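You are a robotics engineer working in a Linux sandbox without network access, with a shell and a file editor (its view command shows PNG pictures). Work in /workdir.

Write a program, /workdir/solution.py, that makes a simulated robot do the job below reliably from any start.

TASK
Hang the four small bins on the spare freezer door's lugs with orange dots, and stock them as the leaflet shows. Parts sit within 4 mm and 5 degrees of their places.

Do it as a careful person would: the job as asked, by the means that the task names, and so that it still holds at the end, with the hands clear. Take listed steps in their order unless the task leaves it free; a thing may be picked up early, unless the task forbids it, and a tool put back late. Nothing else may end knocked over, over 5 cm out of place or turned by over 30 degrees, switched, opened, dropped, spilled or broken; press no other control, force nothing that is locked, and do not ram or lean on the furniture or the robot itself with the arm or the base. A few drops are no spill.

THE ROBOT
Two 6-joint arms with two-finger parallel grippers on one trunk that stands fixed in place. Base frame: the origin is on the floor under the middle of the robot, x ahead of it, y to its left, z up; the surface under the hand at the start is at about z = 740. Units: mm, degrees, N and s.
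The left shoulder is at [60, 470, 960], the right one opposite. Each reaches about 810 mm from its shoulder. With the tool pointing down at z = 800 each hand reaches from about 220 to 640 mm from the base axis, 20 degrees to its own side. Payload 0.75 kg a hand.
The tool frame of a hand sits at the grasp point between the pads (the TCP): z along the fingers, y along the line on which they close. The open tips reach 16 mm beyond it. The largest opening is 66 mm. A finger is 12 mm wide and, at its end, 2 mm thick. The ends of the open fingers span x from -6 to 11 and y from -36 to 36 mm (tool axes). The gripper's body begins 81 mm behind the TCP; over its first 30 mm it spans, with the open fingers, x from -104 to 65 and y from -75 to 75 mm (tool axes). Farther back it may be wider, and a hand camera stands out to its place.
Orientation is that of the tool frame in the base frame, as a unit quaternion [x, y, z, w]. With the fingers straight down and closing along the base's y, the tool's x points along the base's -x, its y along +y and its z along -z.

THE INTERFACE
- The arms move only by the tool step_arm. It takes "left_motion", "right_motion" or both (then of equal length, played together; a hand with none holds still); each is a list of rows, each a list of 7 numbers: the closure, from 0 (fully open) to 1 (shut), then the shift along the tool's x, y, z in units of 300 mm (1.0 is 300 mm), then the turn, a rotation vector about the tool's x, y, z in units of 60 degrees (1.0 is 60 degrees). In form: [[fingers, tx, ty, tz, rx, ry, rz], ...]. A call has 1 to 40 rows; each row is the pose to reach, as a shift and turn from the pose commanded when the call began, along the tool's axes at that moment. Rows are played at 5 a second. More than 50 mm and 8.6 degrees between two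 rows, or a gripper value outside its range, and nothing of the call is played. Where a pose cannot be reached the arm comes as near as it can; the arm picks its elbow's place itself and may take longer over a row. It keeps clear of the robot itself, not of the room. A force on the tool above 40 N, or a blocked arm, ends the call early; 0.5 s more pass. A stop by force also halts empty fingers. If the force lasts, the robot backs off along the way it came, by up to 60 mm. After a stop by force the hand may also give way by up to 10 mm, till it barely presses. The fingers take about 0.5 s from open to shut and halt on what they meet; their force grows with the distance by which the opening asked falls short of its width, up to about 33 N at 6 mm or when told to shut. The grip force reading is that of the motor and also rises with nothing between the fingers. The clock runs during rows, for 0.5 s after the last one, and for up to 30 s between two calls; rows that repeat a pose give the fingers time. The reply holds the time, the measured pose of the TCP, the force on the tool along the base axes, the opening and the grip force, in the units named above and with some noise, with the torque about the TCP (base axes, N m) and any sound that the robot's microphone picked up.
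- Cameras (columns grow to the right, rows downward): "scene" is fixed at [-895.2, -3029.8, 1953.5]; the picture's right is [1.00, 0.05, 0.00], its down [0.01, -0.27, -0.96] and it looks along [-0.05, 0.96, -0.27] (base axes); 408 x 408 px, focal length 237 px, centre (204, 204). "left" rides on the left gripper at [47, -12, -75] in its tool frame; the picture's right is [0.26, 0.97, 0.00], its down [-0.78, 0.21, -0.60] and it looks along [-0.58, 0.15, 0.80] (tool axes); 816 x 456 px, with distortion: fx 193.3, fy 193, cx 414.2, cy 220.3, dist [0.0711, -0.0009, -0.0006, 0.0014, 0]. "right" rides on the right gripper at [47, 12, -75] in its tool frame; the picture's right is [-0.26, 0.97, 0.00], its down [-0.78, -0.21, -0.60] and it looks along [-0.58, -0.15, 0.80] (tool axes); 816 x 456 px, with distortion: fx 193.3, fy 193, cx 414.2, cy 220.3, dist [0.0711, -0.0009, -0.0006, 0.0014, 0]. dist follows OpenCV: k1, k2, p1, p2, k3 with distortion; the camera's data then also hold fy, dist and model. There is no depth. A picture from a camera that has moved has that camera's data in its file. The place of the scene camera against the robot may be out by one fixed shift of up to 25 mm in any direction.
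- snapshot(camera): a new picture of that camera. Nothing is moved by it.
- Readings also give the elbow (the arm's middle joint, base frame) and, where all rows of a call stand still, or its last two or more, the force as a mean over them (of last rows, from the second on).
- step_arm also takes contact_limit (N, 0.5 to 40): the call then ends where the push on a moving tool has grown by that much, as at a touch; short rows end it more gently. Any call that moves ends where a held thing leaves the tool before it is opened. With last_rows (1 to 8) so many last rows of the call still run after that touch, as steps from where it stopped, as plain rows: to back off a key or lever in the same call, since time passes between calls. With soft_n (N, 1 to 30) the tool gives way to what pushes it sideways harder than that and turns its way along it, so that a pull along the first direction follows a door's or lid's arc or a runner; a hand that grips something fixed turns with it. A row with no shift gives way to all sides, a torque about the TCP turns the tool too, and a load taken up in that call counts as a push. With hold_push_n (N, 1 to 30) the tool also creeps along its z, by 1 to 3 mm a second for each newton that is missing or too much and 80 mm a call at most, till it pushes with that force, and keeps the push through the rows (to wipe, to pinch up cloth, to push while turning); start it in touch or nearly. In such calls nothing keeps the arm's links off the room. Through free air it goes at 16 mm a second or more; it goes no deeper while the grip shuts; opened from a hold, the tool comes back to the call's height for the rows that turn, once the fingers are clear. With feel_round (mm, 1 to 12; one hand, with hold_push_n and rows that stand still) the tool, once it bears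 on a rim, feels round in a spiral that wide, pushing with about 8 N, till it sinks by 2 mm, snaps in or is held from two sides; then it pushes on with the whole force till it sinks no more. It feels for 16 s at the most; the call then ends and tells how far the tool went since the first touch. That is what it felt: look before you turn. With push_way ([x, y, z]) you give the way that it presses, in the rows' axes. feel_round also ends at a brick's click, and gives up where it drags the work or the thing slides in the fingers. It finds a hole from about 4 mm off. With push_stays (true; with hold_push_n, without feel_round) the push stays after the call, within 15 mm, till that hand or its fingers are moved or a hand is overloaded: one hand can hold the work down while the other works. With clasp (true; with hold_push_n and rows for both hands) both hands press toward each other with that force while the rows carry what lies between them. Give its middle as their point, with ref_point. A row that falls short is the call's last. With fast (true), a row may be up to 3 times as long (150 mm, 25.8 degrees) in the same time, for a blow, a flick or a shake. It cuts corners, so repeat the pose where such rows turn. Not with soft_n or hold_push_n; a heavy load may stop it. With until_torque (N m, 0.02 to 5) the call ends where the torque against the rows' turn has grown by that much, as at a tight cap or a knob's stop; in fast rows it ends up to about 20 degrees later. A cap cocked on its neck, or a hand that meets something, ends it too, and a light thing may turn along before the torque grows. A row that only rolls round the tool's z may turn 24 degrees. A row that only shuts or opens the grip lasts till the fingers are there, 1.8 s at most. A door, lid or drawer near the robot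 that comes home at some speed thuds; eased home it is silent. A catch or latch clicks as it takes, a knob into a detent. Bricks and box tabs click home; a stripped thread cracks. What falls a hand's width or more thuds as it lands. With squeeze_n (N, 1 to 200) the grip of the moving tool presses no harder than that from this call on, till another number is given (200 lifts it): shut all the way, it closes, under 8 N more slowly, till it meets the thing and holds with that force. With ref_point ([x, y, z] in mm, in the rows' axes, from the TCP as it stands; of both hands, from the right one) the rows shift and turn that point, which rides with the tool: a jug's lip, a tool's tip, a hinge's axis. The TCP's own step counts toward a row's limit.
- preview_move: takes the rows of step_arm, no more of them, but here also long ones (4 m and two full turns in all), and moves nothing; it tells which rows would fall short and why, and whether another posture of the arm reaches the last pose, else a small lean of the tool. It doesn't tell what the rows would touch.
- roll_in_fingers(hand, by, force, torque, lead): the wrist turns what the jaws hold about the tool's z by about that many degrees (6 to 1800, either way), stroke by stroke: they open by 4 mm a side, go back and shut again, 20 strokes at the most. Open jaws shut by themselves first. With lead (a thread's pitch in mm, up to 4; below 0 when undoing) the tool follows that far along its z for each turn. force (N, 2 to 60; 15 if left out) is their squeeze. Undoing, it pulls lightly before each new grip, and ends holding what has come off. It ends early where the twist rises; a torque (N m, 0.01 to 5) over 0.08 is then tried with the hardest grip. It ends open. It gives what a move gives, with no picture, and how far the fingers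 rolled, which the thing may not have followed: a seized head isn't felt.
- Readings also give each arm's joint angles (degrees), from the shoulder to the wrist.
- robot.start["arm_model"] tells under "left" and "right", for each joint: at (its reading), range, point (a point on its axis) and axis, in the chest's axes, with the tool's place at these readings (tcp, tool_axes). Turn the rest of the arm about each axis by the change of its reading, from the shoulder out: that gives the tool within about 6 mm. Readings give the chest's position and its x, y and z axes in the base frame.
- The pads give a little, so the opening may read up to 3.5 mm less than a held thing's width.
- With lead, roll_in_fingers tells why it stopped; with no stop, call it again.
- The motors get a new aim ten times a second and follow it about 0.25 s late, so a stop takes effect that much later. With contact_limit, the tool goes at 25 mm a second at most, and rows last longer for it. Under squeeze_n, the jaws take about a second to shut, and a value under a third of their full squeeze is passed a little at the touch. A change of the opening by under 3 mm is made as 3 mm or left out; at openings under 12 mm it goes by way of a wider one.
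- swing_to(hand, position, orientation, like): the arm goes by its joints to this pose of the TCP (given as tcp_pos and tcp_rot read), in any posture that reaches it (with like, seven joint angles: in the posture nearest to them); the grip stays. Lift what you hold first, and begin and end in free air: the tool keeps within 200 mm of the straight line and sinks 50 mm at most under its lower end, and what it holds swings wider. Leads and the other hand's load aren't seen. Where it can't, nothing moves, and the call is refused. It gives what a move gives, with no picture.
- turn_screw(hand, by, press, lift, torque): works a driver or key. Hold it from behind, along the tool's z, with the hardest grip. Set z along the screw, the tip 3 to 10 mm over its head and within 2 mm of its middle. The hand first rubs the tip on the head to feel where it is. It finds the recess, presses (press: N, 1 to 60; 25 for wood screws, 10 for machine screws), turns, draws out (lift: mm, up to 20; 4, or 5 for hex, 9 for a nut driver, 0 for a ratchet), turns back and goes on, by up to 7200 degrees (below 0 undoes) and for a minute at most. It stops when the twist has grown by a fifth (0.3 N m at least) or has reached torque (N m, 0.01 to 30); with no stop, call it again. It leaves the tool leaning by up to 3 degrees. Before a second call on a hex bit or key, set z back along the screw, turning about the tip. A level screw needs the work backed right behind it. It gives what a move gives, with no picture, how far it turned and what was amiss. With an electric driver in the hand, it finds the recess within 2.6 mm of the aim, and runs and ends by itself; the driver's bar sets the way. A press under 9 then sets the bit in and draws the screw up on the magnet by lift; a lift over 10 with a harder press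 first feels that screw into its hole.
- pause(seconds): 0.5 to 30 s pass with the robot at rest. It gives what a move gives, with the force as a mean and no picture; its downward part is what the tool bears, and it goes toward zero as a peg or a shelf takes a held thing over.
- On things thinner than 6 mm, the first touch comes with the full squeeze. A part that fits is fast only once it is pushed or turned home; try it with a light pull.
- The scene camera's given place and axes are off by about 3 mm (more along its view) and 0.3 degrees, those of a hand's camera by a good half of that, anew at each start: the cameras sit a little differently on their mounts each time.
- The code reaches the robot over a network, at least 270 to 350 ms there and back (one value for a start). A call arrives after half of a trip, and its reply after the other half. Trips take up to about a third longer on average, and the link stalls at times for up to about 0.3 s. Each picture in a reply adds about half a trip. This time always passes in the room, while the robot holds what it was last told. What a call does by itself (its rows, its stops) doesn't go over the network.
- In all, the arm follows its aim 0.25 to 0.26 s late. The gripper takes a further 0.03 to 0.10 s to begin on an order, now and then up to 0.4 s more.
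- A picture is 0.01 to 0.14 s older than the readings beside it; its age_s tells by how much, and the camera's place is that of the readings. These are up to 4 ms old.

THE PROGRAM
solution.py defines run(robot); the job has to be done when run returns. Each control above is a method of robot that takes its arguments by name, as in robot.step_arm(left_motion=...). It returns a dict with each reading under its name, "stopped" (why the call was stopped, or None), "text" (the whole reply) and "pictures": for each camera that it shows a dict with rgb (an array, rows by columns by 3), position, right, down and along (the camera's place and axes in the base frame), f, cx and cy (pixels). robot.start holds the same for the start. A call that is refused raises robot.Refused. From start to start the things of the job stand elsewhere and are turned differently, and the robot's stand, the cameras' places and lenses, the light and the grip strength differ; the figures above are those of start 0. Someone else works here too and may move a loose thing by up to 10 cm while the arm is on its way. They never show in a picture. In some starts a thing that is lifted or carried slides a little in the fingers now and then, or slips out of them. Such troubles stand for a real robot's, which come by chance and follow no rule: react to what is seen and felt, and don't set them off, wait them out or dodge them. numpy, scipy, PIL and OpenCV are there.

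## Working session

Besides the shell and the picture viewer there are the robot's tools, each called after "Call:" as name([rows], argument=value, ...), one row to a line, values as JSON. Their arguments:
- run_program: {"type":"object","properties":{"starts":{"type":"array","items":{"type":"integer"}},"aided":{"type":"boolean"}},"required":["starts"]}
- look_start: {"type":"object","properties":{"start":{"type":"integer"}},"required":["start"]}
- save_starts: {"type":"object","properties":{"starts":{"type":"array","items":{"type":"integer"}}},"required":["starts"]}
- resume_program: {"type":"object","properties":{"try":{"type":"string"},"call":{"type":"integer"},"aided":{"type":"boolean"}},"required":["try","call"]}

Start 0 reads:
t: 0.0
left_tcp_pos: [277.3, 221.3, 1186.1]
left_tcp_rot: [0.001, 1.0, 0.008, -0.007]
left_wrist_force: [-0.6, -0.2, -0.9]
left_moment: [-0.02, 0.0, 0.03]
left_grip_width: 65.9
left_gripper_force: 0.1
left_joint angles: [48.8, 0.5, 0.0, 64.5, 0.0, 116.1, 48.7]
left_elbow: [101.0, 423.0, 1259.0]
right_tcp_pos: [300.3, -470.2, 1156.2]
right_tcp_rot: [0.0, 1.0, -0.001, -0.008]
right_wrist_force: [-0.7, -0.7, 0.2]
right_moment: [0.0, 0.01, -0.02]
right_grip_width: 65.9
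right_gripper_force: 0.0
right_joint angles: [0.0, -19.0, 0.0, 91.0, -0.1, 109.0, -0.1]
right_elbow: [18.0, -469.8, 1262.9]
chest position: [-0.1, -0.1, 960.1]
chest axes: [[1.0, 0.0, 0.0], [0.0, 1.0, 0.0], [0.0, 0.0, 1.0]]
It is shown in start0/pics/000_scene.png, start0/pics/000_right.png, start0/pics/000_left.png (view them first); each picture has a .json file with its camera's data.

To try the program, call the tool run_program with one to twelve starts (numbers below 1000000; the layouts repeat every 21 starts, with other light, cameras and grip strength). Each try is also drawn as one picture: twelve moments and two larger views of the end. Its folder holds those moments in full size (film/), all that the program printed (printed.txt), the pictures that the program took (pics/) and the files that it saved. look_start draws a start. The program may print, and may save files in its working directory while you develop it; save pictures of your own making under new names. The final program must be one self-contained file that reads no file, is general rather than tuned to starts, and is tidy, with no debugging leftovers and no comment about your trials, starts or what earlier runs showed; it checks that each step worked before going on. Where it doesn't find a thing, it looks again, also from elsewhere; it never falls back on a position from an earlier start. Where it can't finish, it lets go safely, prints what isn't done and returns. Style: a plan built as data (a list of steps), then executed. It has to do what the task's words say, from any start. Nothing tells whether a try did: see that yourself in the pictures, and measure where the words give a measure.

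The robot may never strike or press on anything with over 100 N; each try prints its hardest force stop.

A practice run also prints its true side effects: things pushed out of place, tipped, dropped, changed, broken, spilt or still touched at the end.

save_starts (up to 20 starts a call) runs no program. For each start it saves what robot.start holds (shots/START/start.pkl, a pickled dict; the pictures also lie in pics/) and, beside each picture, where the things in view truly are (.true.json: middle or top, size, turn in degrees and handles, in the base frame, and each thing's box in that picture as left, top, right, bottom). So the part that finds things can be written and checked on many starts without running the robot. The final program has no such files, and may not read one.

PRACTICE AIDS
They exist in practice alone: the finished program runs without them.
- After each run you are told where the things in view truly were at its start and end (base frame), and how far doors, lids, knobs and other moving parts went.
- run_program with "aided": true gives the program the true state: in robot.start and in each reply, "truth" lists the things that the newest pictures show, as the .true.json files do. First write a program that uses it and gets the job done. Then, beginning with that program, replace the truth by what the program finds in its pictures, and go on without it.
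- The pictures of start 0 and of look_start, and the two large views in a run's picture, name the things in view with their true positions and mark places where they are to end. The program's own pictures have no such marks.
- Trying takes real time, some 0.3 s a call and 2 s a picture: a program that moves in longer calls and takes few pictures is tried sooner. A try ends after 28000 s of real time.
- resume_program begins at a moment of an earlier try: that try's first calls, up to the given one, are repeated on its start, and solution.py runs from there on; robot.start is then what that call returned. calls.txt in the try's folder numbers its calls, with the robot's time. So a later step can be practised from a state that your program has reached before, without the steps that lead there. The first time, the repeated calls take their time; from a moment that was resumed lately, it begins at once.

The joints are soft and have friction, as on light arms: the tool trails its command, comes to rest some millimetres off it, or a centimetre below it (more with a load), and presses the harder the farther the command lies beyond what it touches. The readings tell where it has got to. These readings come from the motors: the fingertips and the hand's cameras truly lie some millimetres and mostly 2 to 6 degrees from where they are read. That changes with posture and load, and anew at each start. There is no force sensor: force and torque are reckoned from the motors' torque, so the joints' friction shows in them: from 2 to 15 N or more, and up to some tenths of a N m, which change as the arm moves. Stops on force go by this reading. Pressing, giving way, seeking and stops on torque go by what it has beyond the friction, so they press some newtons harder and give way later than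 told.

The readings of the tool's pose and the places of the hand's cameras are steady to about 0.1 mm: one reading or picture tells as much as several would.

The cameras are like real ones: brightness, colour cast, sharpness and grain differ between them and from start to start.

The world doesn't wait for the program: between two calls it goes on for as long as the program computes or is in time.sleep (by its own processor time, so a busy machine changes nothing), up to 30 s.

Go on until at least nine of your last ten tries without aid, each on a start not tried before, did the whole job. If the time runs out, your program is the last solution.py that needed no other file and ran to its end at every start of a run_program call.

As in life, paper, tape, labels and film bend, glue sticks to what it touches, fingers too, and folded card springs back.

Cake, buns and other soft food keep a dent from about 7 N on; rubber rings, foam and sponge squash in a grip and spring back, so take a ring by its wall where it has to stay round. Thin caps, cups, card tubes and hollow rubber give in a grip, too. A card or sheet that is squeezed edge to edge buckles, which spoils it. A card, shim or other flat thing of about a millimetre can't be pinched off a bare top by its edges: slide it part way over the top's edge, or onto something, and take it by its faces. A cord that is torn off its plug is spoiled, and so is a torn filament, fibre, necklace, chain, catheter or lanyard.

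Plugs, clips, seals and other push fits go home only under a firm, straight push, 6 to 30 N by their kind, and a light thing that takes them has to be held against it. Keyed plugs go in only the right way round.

```bash
cd /workdir; ls -laR . | head -50; cat start0/pics/*.json; nproc; free -g; python3 -c "import cv2, scipy, numpy; print(cv2.__version__, scipy.__version__, numpy.__version__)"
```

```text
.:
total 16
drwxr-xr-x  4 agent agent 4096 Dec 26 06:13 .
drwxr-xr-x 22 root  root  4096 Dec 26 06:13 ..
drwxr-xr-x  2 agent agent 4096 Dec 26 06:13 pics
drwxr-xr-x  3 agent agent 4096 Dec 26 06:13 start0

./pics:
total 8
drwxr-xr-x 2 agent agent 4096 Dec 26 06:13 .
drwxr-xr-x 4 agent agent 4096 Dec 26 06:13 ..

./start0:
total 12
drwxr-xr-x 3 agent agent 4096 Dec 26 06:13 .
drwxr-xr-x 4 agent agent 4096 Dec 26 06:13 ..
drwxr-xr-x 2 agent agent 4096 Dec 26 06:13 pics

./start0/pics:
total 1076
drwxr-xr-x 2 agent agent   4096 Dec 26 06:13 .
drwxr-xr-x 3 agent agent   4096 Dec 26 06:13 ..
-rw-r--r-- 1 agent agent    275 Jan  1  1970 000_left.json
-rw-r--r-- 1 agent agent 459976 Jan  1  1970 000_left.png
-rw-r--r-- 1 agent agent    278 Jan  1  1970 000_right.json
-rw-r--r-- 1 agent agent 395140 Jan  1  1970 000_right.png
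-rw-r--r-- 1 agent agent    197 Jan  1  1970 000_scene.json
-rw-r--r-- 1 agent agent 220391 Jan  1  1970 000_scene.png
{"position": [231.7, 206.3, 1262.1], "right": [-0.2534, 0.9673, 0.0161], "down": [0.7835, 0.1954, 0.5899], "along": [0.5675, 0.1621, -0.8073], "f": 193.3, "cx": 414.2, "cy": 220.3, "fy": 193.0, "dist": [0.0711, -0.0009, -0.0006, 0.0014, 0], "model": "radial", "age_s": 0.034}{"position": [253.9, -456.6, 1231.7], "right": [0.2563, 0.9666, -0.0064], "down": [0.7847, -0.2042, 0.5852], "along": [0.5643, -0.1551, -0.8109], "f": 193.3, "cx": 414.2, "cy": 220.3, "fy": 193.0, "dist": [0.0711, -0.0009, -0.0006, 0.0014, 0], "model": "radial", "age_s": 0.028}{"position": [-895.2, -3029.8, 1953.5], "right": [0.9986, 0.0526, 0.0], "down": [0.0142, -0.2702, -0.9627], "along": [-0.0507, 0.9614, -0.2706], "f": 237.3, "cx": 204.0, "cy": 204.0, "age_s": 0.06}2
               total        used        free      shared  buff/cache   available
Mem:               3           0           3           0           0           3
Swap:              0           0           0
4.12.0 1.16.1 2.3.5
```

View /workdir/start0/pics/000_scene.png

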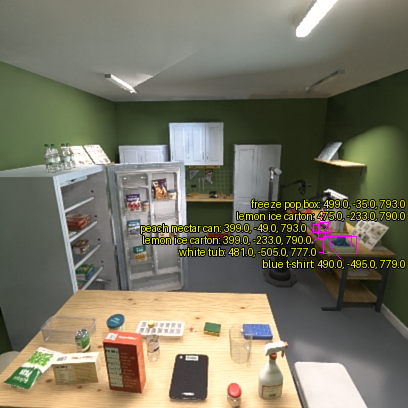

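View /workdir/start0/pics/000_right.png

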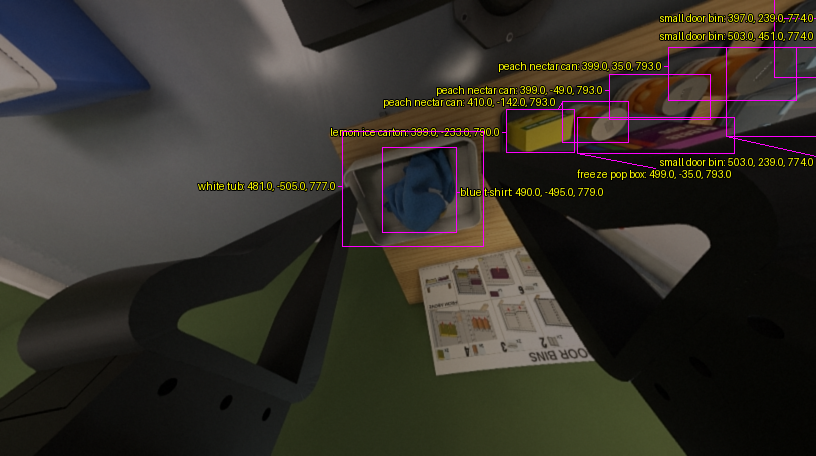

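View /workdir/start0/pics/000_left.png

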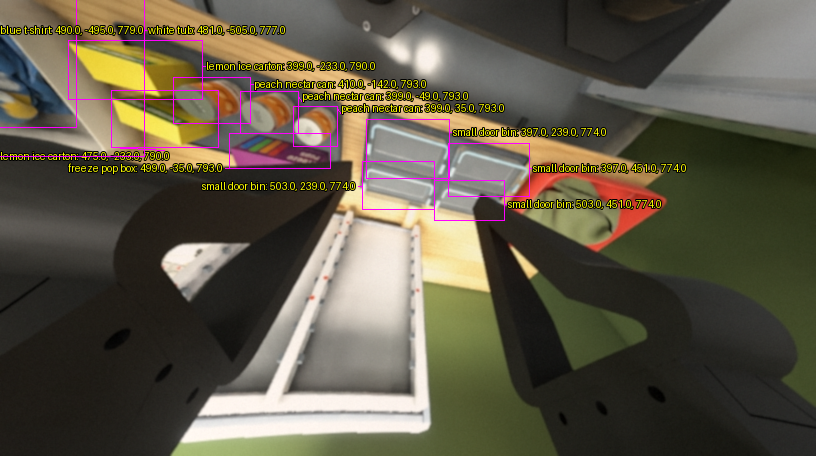

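Call:
save_starts(starts=[0,1,2,3,4,5,6,7,8,9,10,11,12,13,14,15,16,17,18,19])

```text
shots/0: start.pkl, pics/000_scene.true.json, pics/000_right.true.json, pics/000_left.true.json
shots/1: start.pkl, pics/000_scene.true.json, pics/000_right.true.json, pics/000_left.true.json
shots/2: start.pkl, pics/000_scene.true.json, pics/000_right.true.json, pics/000_left.true.json
shots/3: start.pkl, pics/000_scene.true.json, pics/000_right.true.json, pics/000_left.true.json
shots/4: start.pkl, pics/000_scene.true.json, pics/000_right.true.json, pics/000_left.true.json
shots/5: start.pkl, pics/000_scene.true.json, pics/000_right.true.json, pics/000_left.true.json
shots/6: start.pkl, pics/000_scene.true.json, pics/000_right.true.json, pics/000_left.true.json
shots/7: start.pkl, pics/000_scene.true.json, pics/000_right.true.json, pics/000_left.true.json
shots/8: start.pkl, pics/000_scene.true.json, pics/000_right.true.json, pics/000_left.true.json
shots/9: start.pkl, pics/000_scene.true.json, pics/000_right.true.json, pics/000_left.true.json
shots/10: start.pkl, pics/000_scene.true.json, pics/000_right.true.json, pics/000_left.true.json
shots/11: start.pkl, pics/000_scene.true.json, pics/000_right.true.json, pics/000_left.true.json
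shots/12: start.pkl, pics/000_scene.true.json, pics/000_right.true.json, pics/000_left.true.json
shots/13: start.pkl, pics/000_scene.true.json, pics/000_right.true.json, pics/000_left.true.json
shots/14: start.pkl, pics/000_scene.true.json, pics/000_right.true.json, pics/000_left.true.json
shots/15: start.pkl, pics/000_scene.true.json, pics/000_right.true.json, pics/000_left.true.json
shots/16: start.pkl, pics/000_scene.true.json, pics/000_right.true.json, pics/000_left.true.json
shots/17: start.pkl, pics/000_scene.true.json, pics/000_right.true.json, pics/000_left.true.json
shots/18: start.pkl, pics/000_scene.true.json, pics/000_right.true.json, pics/000_left.true.json
shots/19: start.pkl, pics/000_scene.true.json, pics/000_right.true.json, pics/000_left.true.json
```

Call:
look_start(start=1)

```text
t: 0.0
left_tcp_pos: [299.5, 190.8, 1186.3]
left_tcp_rot: [0.001, 1.0, 0.007, -0.006]
left_wrist_force: [-0.4, 0.3, -0.5]
left_moment: [-0.02, -0.01, -0.01]
left_grip_width: 66.1
left_gripper_force: 0.1
left_joint angles: [49.4, 9.0, 0.0, 53.3, 0.0, 118.7, 49.3]
left_elbow: [128.9, 389.9, 1246.9]
right_tcp_pos: [300.4, -469.6, 1156.3]
right_tcp_rot: [-0.003, 1.0, -0.001, -0.008]
right_wrist_force: [-0.8, 0.2, -0.5]
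right_moment: [-0.01, 0.0, 0.02]
right_grip_width: 66.1
right_gripper_force: 0.1
right_joint angles: [0.1, -19.1, 0.0, 91.0, -0.1, 109.0, -0.2]
right_elbow: [18.0, -470.0, 1263.0]
chest position: [-0.1, -0.1, 960.0]
chest axes: [[1.0, 0.0, 0.0], [0.0, 1.0, 0.0], [0.0, 0.0, 1.0]]
pictures: runs/002_start1/pics/000_scene.png, runs/002_start1/pics/000_right.png, runs/002_start1/pics/000_left.png
```

```bash
cd /workdir; ls shots/0 shots/0/pics; for c in scene left right; do echo; echo $c; cat shots/0/pics/000_$c.true.json; done; python3 -c "
import pickle
s=pickle.load(open('shots/0/start.pkl','rb'))
for k,v in s.items():
    if k=='pictures':
        for c,p in v.items(): print(c,{a:(b if a!='rgb' else b.shape) for a,b in p.items()})
    else: print(k,':',v)
"
```

```text
shots/0:
pics
start.pkl

shots/0/pics:
000_left.json
000_left.png
000_left.true.json
000_right.json
000_right.png
000_right.true.json
000_scene.json
000_scene.png
000_scene.true.json

scene
{"time_s": 0.0, "things": [{"name": "small door bin", "centre": [397.0, 451.0, 774.0], "size": [193.0, 84.0, 60.0], "yaw": -90.0, "tilt": 0, "foot_top_z": [744.0, 804.0]}, {"name": "small door bin", "centre": [397.0, 239.0, 774.0], "size": [193.0, 84.0, 60.0], "yaw": -90.0, "tilt": 0, "foot_top_z": [744.0, 804.0]}, {"name": "small door bin", "centre": [503.0, 451.0, 774.0], "size": [193.0, 84.0, 60.0], "yaw": -90.0, "tilt": 0, "foot_top_z": [744.0, 804.0]}, {"name": "small door bin", "centre": [503.0, 239.0, 774.0], "size": [193.0, 84.0, 60.0], "yaw": -90.0, "tilt": 0, "foot_top_z": [744.0, 804.0]}, {"name": "peach nectar can", "centre": [399.0, 35.0, 793.0], "size": [52.0, 52.0, 98.0], "yaw": -110.0, "tilt": 0, "foot_top_z": [744.0, 842.0]}, {"name": "peach nectar can", "centre": [399.0, -49.0, 793.0], "size": [52.0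, 52.0, 98.0], "yaw": -85.0, "tilt": 0, "foot_top_z": [744.0, 842.0], "box": [313, 224, 318, 232]}, {"name": "peach nectar can", "centre": [410.0, -142.0, 793.0], "size": [52.0, 52.0, 98.0], "yaw": 116.0, "tilt": 0, "foot_top_z": [744.0, 842.0]}, {"name": "lemon ice carton", "centre": [399.0, -233.0, 790.0], "size": [76.0, 42.0, 92.0], "yaw": -87.0, "tilt": 0, "foot_top_z": [744.0, 836.0], "box": [318, 229, 325, 238]}, {"name": "lemon ice carton", "centre": [475.0, -233.0, 790.0], "size": [76.0, 42.0, 92.0], "yaw": 76.0, "tilt": 0, "foot_top_z": [744.0, 836.0], "box": [325, 229, 331, 236]}, {"name": "freeze pop box", "centre": [499.0, -35.0, 793.0], "size": [158.0, 46.0, 98.0], "yaw": -88.0, "tilt": 0, "foot_top_z": [744.0, 842.0], "box": [319, 222, 328, 232]}, {"name": "blue t-shirt", "centre": [490.0, -495.0, 779.0], "corners": [[381.0, -427.0, 748.0], [462.0, -595.0, 750.0], [590.0, -559.0, 752.0], [528.0, -410.0, 754.0]], "top_z": 872.0, "own_corners": [[409.0, -490.0, 746.0], [485.0, -472.0, 745.0], [506.0, -593.0, 745.0], [429.0, -422.0, 747.0]], "lies_open": 0.17, "neck": [582.0, -548.0, 746.0], "box": [330, 235, 351, 247]}, {"name": "white tub", "centre": [481.0, -505.0, 777.0], "size": [300.0, 230.0, 75.0], "yaw": -90.0, "tilt": 0, "foot_top_z": [740.0, 815.0], "box": [323, 236, 356, 253]}]}
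left
{"time_s": 0.0, "things": [{"name": "small door bin", "centre": [397.0, 451.0, 774.0], "size": [193.0, 84.0, 60.0], "yaw": -90.0, "tilt": 0, "foot_top_z": [744.0, 804.0], "box": [448, 143, 529, 196]}, {"name": "small door bin", "centre": [397.0, 239.0, 774.0], "size": [193.0, 84.0, 60.0], "yaw": -90.0, "tilt": 0, "foot_top_z": [744.0, 804.0], "box": [366, 119, 449, 178]}, {"name": "small door bin", "centre": [503.0, 451.0, 774.0], "size": [193.0, 84.0, 60.0], "yaw": -90.0, "tilt": 0, "foot_top_z": [744.0, 804.0], "box": [434, 180, 504, 220]}, {"name": "small door bin", "centre": [503.0, 239.0, 774.0], "size": [193.0, 84.0, 60.0], "yaw": -90.0, "tilt": 0, "foot_top_z": [744.0, 804.0], "box": [362, 161, 434, 209]}, {"name": "peach nectar can", "centre": [399.0, 35.0, 793.0], "size": [52.0, 52.0, 98.0], "yaw": -110.0, "tilt": 0, "foot_top_z": [744.0, 842.0], "box": [293, 106, 337, 146]}, {"name": "peach nectar can", "centre": [399.0, -49.0, 793.0], "size": [52.0, 52.0, 98.0], "yaw": -85.0, "tilt": 0, "foot_top_z": [744.0, 842.0], "box": [240, 91, 298, 133]}, {"name": "peach nectar can", "centre": [410.0, -142.0, 793.0], "size": [52.0, 52.0, 98.0], "yaw": 116.0, "tilt": 0, "foot_top_z": [744.0, 842.0], "box": [173, 77, 250, 123]}, {"name": "lemon ice carton", "centre": [399.0, -233.0, 790.0], "size": [76.0, 42.0, 92.0], "yaw": -87.0, "tilt": 0, "foot_top_z": [744.0, 836.0], "box": [68, 40, 202, 99]}, {"name": "lemon ice carton", "centre": [475.0, -233.0, 790.0], "size": [76.0, 42.0, 92.0], "yaw": 76.0, "tilt": 0, "foot_top_z": [744.0, 836.0], "box": [111, 90, 218, 147]}, {"name": "freeze pop box", "centre": [499.0, -35.0, 793.0], "size": [158.0, 46.0, 98.0], "yaw": -88.0, "tilt": 0, "foot_top_z": [744.0, 842.0], "box": [229, 133, 330, 168]}, {"name": "blue t-shirt", "centre":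 [490.0, -495.0, 779.0], "corners": [[381.0, -427.0, 748.0], [462.0, -595.0, 750.0], [590.0, -559.0, 752.0], [528.0, -410.0, 754.0]], "top_z": 872.0, "own_corners": [[409.0, -490.0, 746.0], [485.0, -472.0, 745.0], [506.0, -593.0, 745.0], [429.0, -422.0, 747.0]], "lies_open": 0.17, "neck": [582.0, -548.0, 746.0], "box": [-138, -36, 76, 127]}, {"name": "white tub", "centre": [481.0, -505.0, 777.0], "size": [300.0, 230.0, 75.0], "yaw": -90.0, "tilt": 0, "foot_top_z": [740.0, 815.0], "box": [-143, -66, 144, 156]}]}
right
{"time_s": 0.0, "things": [{"name": "small door bin", "centre": [397.0, 451.0, 774.0], "size": [193.0, 84.0, 60.0], "yaw": -90.0, "tilt": 0, "foot_top_z": [744.0, 804.0]}, {"name": "small door bin", "centre": [397.0, 239.0, 774.0], "size": [193.0, 84.0, 60.0], "yaw": -90.0, "tilt": 0, "foot_top_z": [744.0, 804.0], "box": [774, -44, 975, 77]}, {"name": "small door bin", "centre": [503.0, 451.0, 774.0], "size": [193.0, 84.0, 60.0], "yaw": -90.0, "tilt": 0, "foot_top_z": [744.0, 804.0], "box": [889, 36, 962, 95]}, {"name": "small door bin", "centre": [503.0, 239.0, 774.0], "size": [193.0, 84.0, 60.0], "yaw": -90.0, "tilt": 0, "foot_top_z": [744.0, 804.0], "box": [726, 47, 961, 136]}, {"name": "peach nectar can", "centre": [399.0, 35.0, 793.0], "size": [52.0, 52.0, 98.0], "yaw": -110.0, "tilt": 0, "foot_top_z": [744.0, 842.0], "box": [668, 47, 796, 100]}, {"name": "peach nectar can", "centre": [399.0, -49.0, 793.0], "size": [52.0, 52.0, 98.0], "yaw": -85.0, "tilt": 0, "foot_top_z": [744.0, 842.0], "box": [609, 74, 710, 119]}, {"name": "peach nectar can", "centre": [410.0, -142.0, 793.0], "size": [52.0, 52.0, 98.0], "yaw": 116.0, "tilt": 0, "foot_top_z": [744.0, 842.0], "box": [562, 101, 628, 142]}, {"name": "lemon ice carton", "centre": [399.0, -233.0, 790.0], "size":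 [76.0, 42.0, 92.0], "yaw": -87.0, "tilt": 0, "foot_top_z": [744.0, 836.0], "box": [506, 109, 574, 152]}, {"name": "lemon ice carton", "centre": [475.0, -233.0, 790.0], "size": [76.0, 42.0, 92.0], "yaw": 76.0, "tilt": 0, "foot_top_z": [744.0, 836.0]}, {"name": "freeze pop box", "centre": [499.0, -35.0, 793.0], "size": [158.0, 46.0, 98.0], "yaw": -88.0, "tilt": 0, "foot_top_z": [744.0, 842.0], "box": [577, 117, 734, 153]}, {"name": "blue t-shirt", "centre": [490.0, -495.0, 779.0], "corners": [[381.0, -427.0, 748.0], [462.0, -595.0, 750.0], [590.0, -559.0, 752.0], [528.0, -410.0, 754.0]], "top_z": 872.0, "own_corners": [[409.0, -490.0, 746.0], [485.0, -472.0, 745.0], [506.0, -593.0, 745.0], [429.0, -422.0, 747.0]], "lies_open": 0.17, "neck": [582.0, -548.0, 746.0], "box": [382, 147, 456, 232]}, {"name": "white tub", "centre": [481.0, -505.0, 777.0], "size": [300.0, 230.0, 75.0], "yaw": -90.0, "tilt": 0, "foot_top_z": [740.0, 815.0], "box": [342, 131, 483, 246]}]}stopped : None
text : t: 0.0
left_tcp_pos: [277.3, 221.3, 1186.1]
left_tcp_rot: [0.001, 1.0, 0.008, -0.007]
left_wrist_force: [-0.6, -0.2, -0.9]
left_moment: [-0.02, 0.0, 0.03]
left_grip_width: 65.9
left_gripper_force: 0.1
left_joint angles: [48.8, 0.5, 0.0, 64.5, 0.0, 116.1, 48.7]
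left_elbow: [101.0, 423.0, 1259.0]
right_tcp_pos: [300.3, -470.2, 1156.2]
right_tcp_rot: [0.0, 1.0, -0.001, -0.008]
right_wrist_force: [-0.7, -0.7, 0.2]
right_moment: [0.0, 0.01, -0.02]
right_grip_width: 65.9
right_gripper_force: 0.0
right_joint angles: [0.0, -19.0, 0.0, 91.0, -0.1, 109.0, -0.1]
right_elbow: [18.0, -469.8, 1262.9]
chest position: [-0.1, -0.1, 960.1]
chest axes: [[1.0, 0.0, 0.0], [0.0, 1.0, 0.0], [0.0, 0.0, 1.0]]
t : 0.0
left_tcp_pos : [277.3, 221.3, 1186.1]
left_tcp_rot : [0.001, 1.0, 0.008, -0.007]
left_wrist_force : [-0.6, -0.2, -0.9]
left_moment : [-0.02, 0.0, 0.03]
left_grip_width : 65.9
left_gripper_force : 0.1
left_joint angles : [48.8, 0.5, 0.0, 64.5, 0.0, 116.1, 48.7]
left_elbow : [101.0, 423.0, 1259.0]
right_tcp_pos : [300.3, -470.2, 1156.2]
right_tcp_rot : [0.0, 1.0, -0.001, -0.008]
right_wrist_force : [-0.7, -0.7, 0.2]
right_moment : [0.0, 0.01, -0.02]
right_grip_width : 65.9
right_gripper_force : 0.0
right_joint angles : [0.0, -19.0, 0.0, 91.0, -0.1, 109.0, -0.1]
right_elbow : [18.0, -469.8, 1262.9]
chest position : [-0.1, -0.1, 960.1]
chest axes : [[1.0, 0.0, 0.0], [0.0, 1.0, 0.0], [0.0, 0.0, 1.0]]
scene {'position': array([ -895.2, -3029.8,  1953.5]), 'right': array([0.9986, 0.0526, 0.    ]), 'down': array([ 0.0142, -0.2702, -0.9627]), 'along': array([-0.0507,  0.9614, -0.2706]), 'f': 237.3, 'cx': 204.0, 'cy': 204.0, 'age_s': 0.06, 'rgb': (408, 408, 3)}
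right {'position': array([ 253.9, -456.6, 1231.7]), 'right': array([ 0.2563,  0.9666, -0.0064]), 'down': array([ 0.7847, -0.2042,  0.5852]), 'along': array([ 0.5643, -0.1551, -0.8109]), 'f': 193.3, 'cx': 414.2, 'cy': 220.3, 'fy': 193.0, 'dist': array([ 0.0711, -0.0009, -0.0006,  0.0014,  0.    ]), 'model': 'radial', 'age_s': 0.028, 'rgb': (456, 816, 3)}
left {'position': array([ 231.7,  206.3, 1262.1]), 'right': array([-0.2534,  0.9673,  0.0161]), 'down': array([0.7835, 0.1954, 0.5899]), 'along': array([ 0.5675,  0.1621, -0.8073]), 'f': 193.3, 'cx': 414.2, 'cy': 220.3, 'fy': 193.0, 'dist': array([ 0.0711, -0.0009, -0.0006,  0.0014,  0.    ]), 'model': 'radial', 'age_s': 0.034, 'rgb': (456, 816, 3)}
arm_model : {'left': {'at': [48.83, 0.55, 0.0, 64.5, 0.04, 116.13, 48.73], 'range': [[-175.0, 175.0], [-104.0, 70.0], [0.0, 0.0], [2.0, 178.0], [-175.0, 175.0], [-105.0, 126.0], [-175.0, 175.0]], 'point': [[60.0, 470.0, -48.0], [60.0, 470.0, 0.0], [60.0, 470.0, 0.0], [101.1, 423.0, 299.4], [220.5, 286.5, 383.8], [280.1, 218.3, 426.0], [278.7, 219.8, 321.2]], 'axis': [[0.0, 0.0, -1.0], [0.7528, 0.6583, 0.0], [0.0, 0.0, 0.0], [0.7528, 0.6583, 0.0], [-0.5968, 0.6825, -0.4218], [0.753, 0.658, -0.0007], [0.0141, -0.0151, 0.9998]], 'slides': [False, False, False, False, False, False, False], 'tcp': [277.4, 221.3, 226.3], 'tool_axes': [[-0.9999, 0.0011, 0.0133], [0.0013, 0.9999, 0.015], [-0.0133, 0.0151, -0.9998]]}, 'right': {'at': [0.04, -19.05, 0.0, 91.02, -0.08, 109.01, -0.07], 'range': [[-175.0, 175.0], [-104.0, 70.0], [0.0, 0.0], [2.0, 178.0], [-175.0, 175.0], [-105.0, 126.0], [-175.0, 175.0]], 'point': [[60.0, -470.0, -48.1], [60.0, -470.0, 0.0], [60.0, -470.0, 0.0], [18.4, -470.0, 303.0], [208.6, -469.9, 364.9], [303.7, -469.8, 395.8], [301.9, -470.0, 291.1]], 'axis': [[0.0, 0.0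, 1.0], [-0.0007, 1.0, 0.0], [0.0, 0.0, 0.0], [-0.0007, 1.0, 0.0], [0.9509, 0.0007, 0.3094], [-0.0003, 1.0, -0.0013], [-0.0171, -0.0013, -0.9999]], 'slides': [False, False, False, False, False, False, False], 'tcp': [300.3, -470.1, 196.1], 'tool_axes': [[-0.9999, -0.0007, 0.0163], [-0.0008, 1.0, -0.0013], [-0.0163, -0.0013, -0.9999]]}}
```

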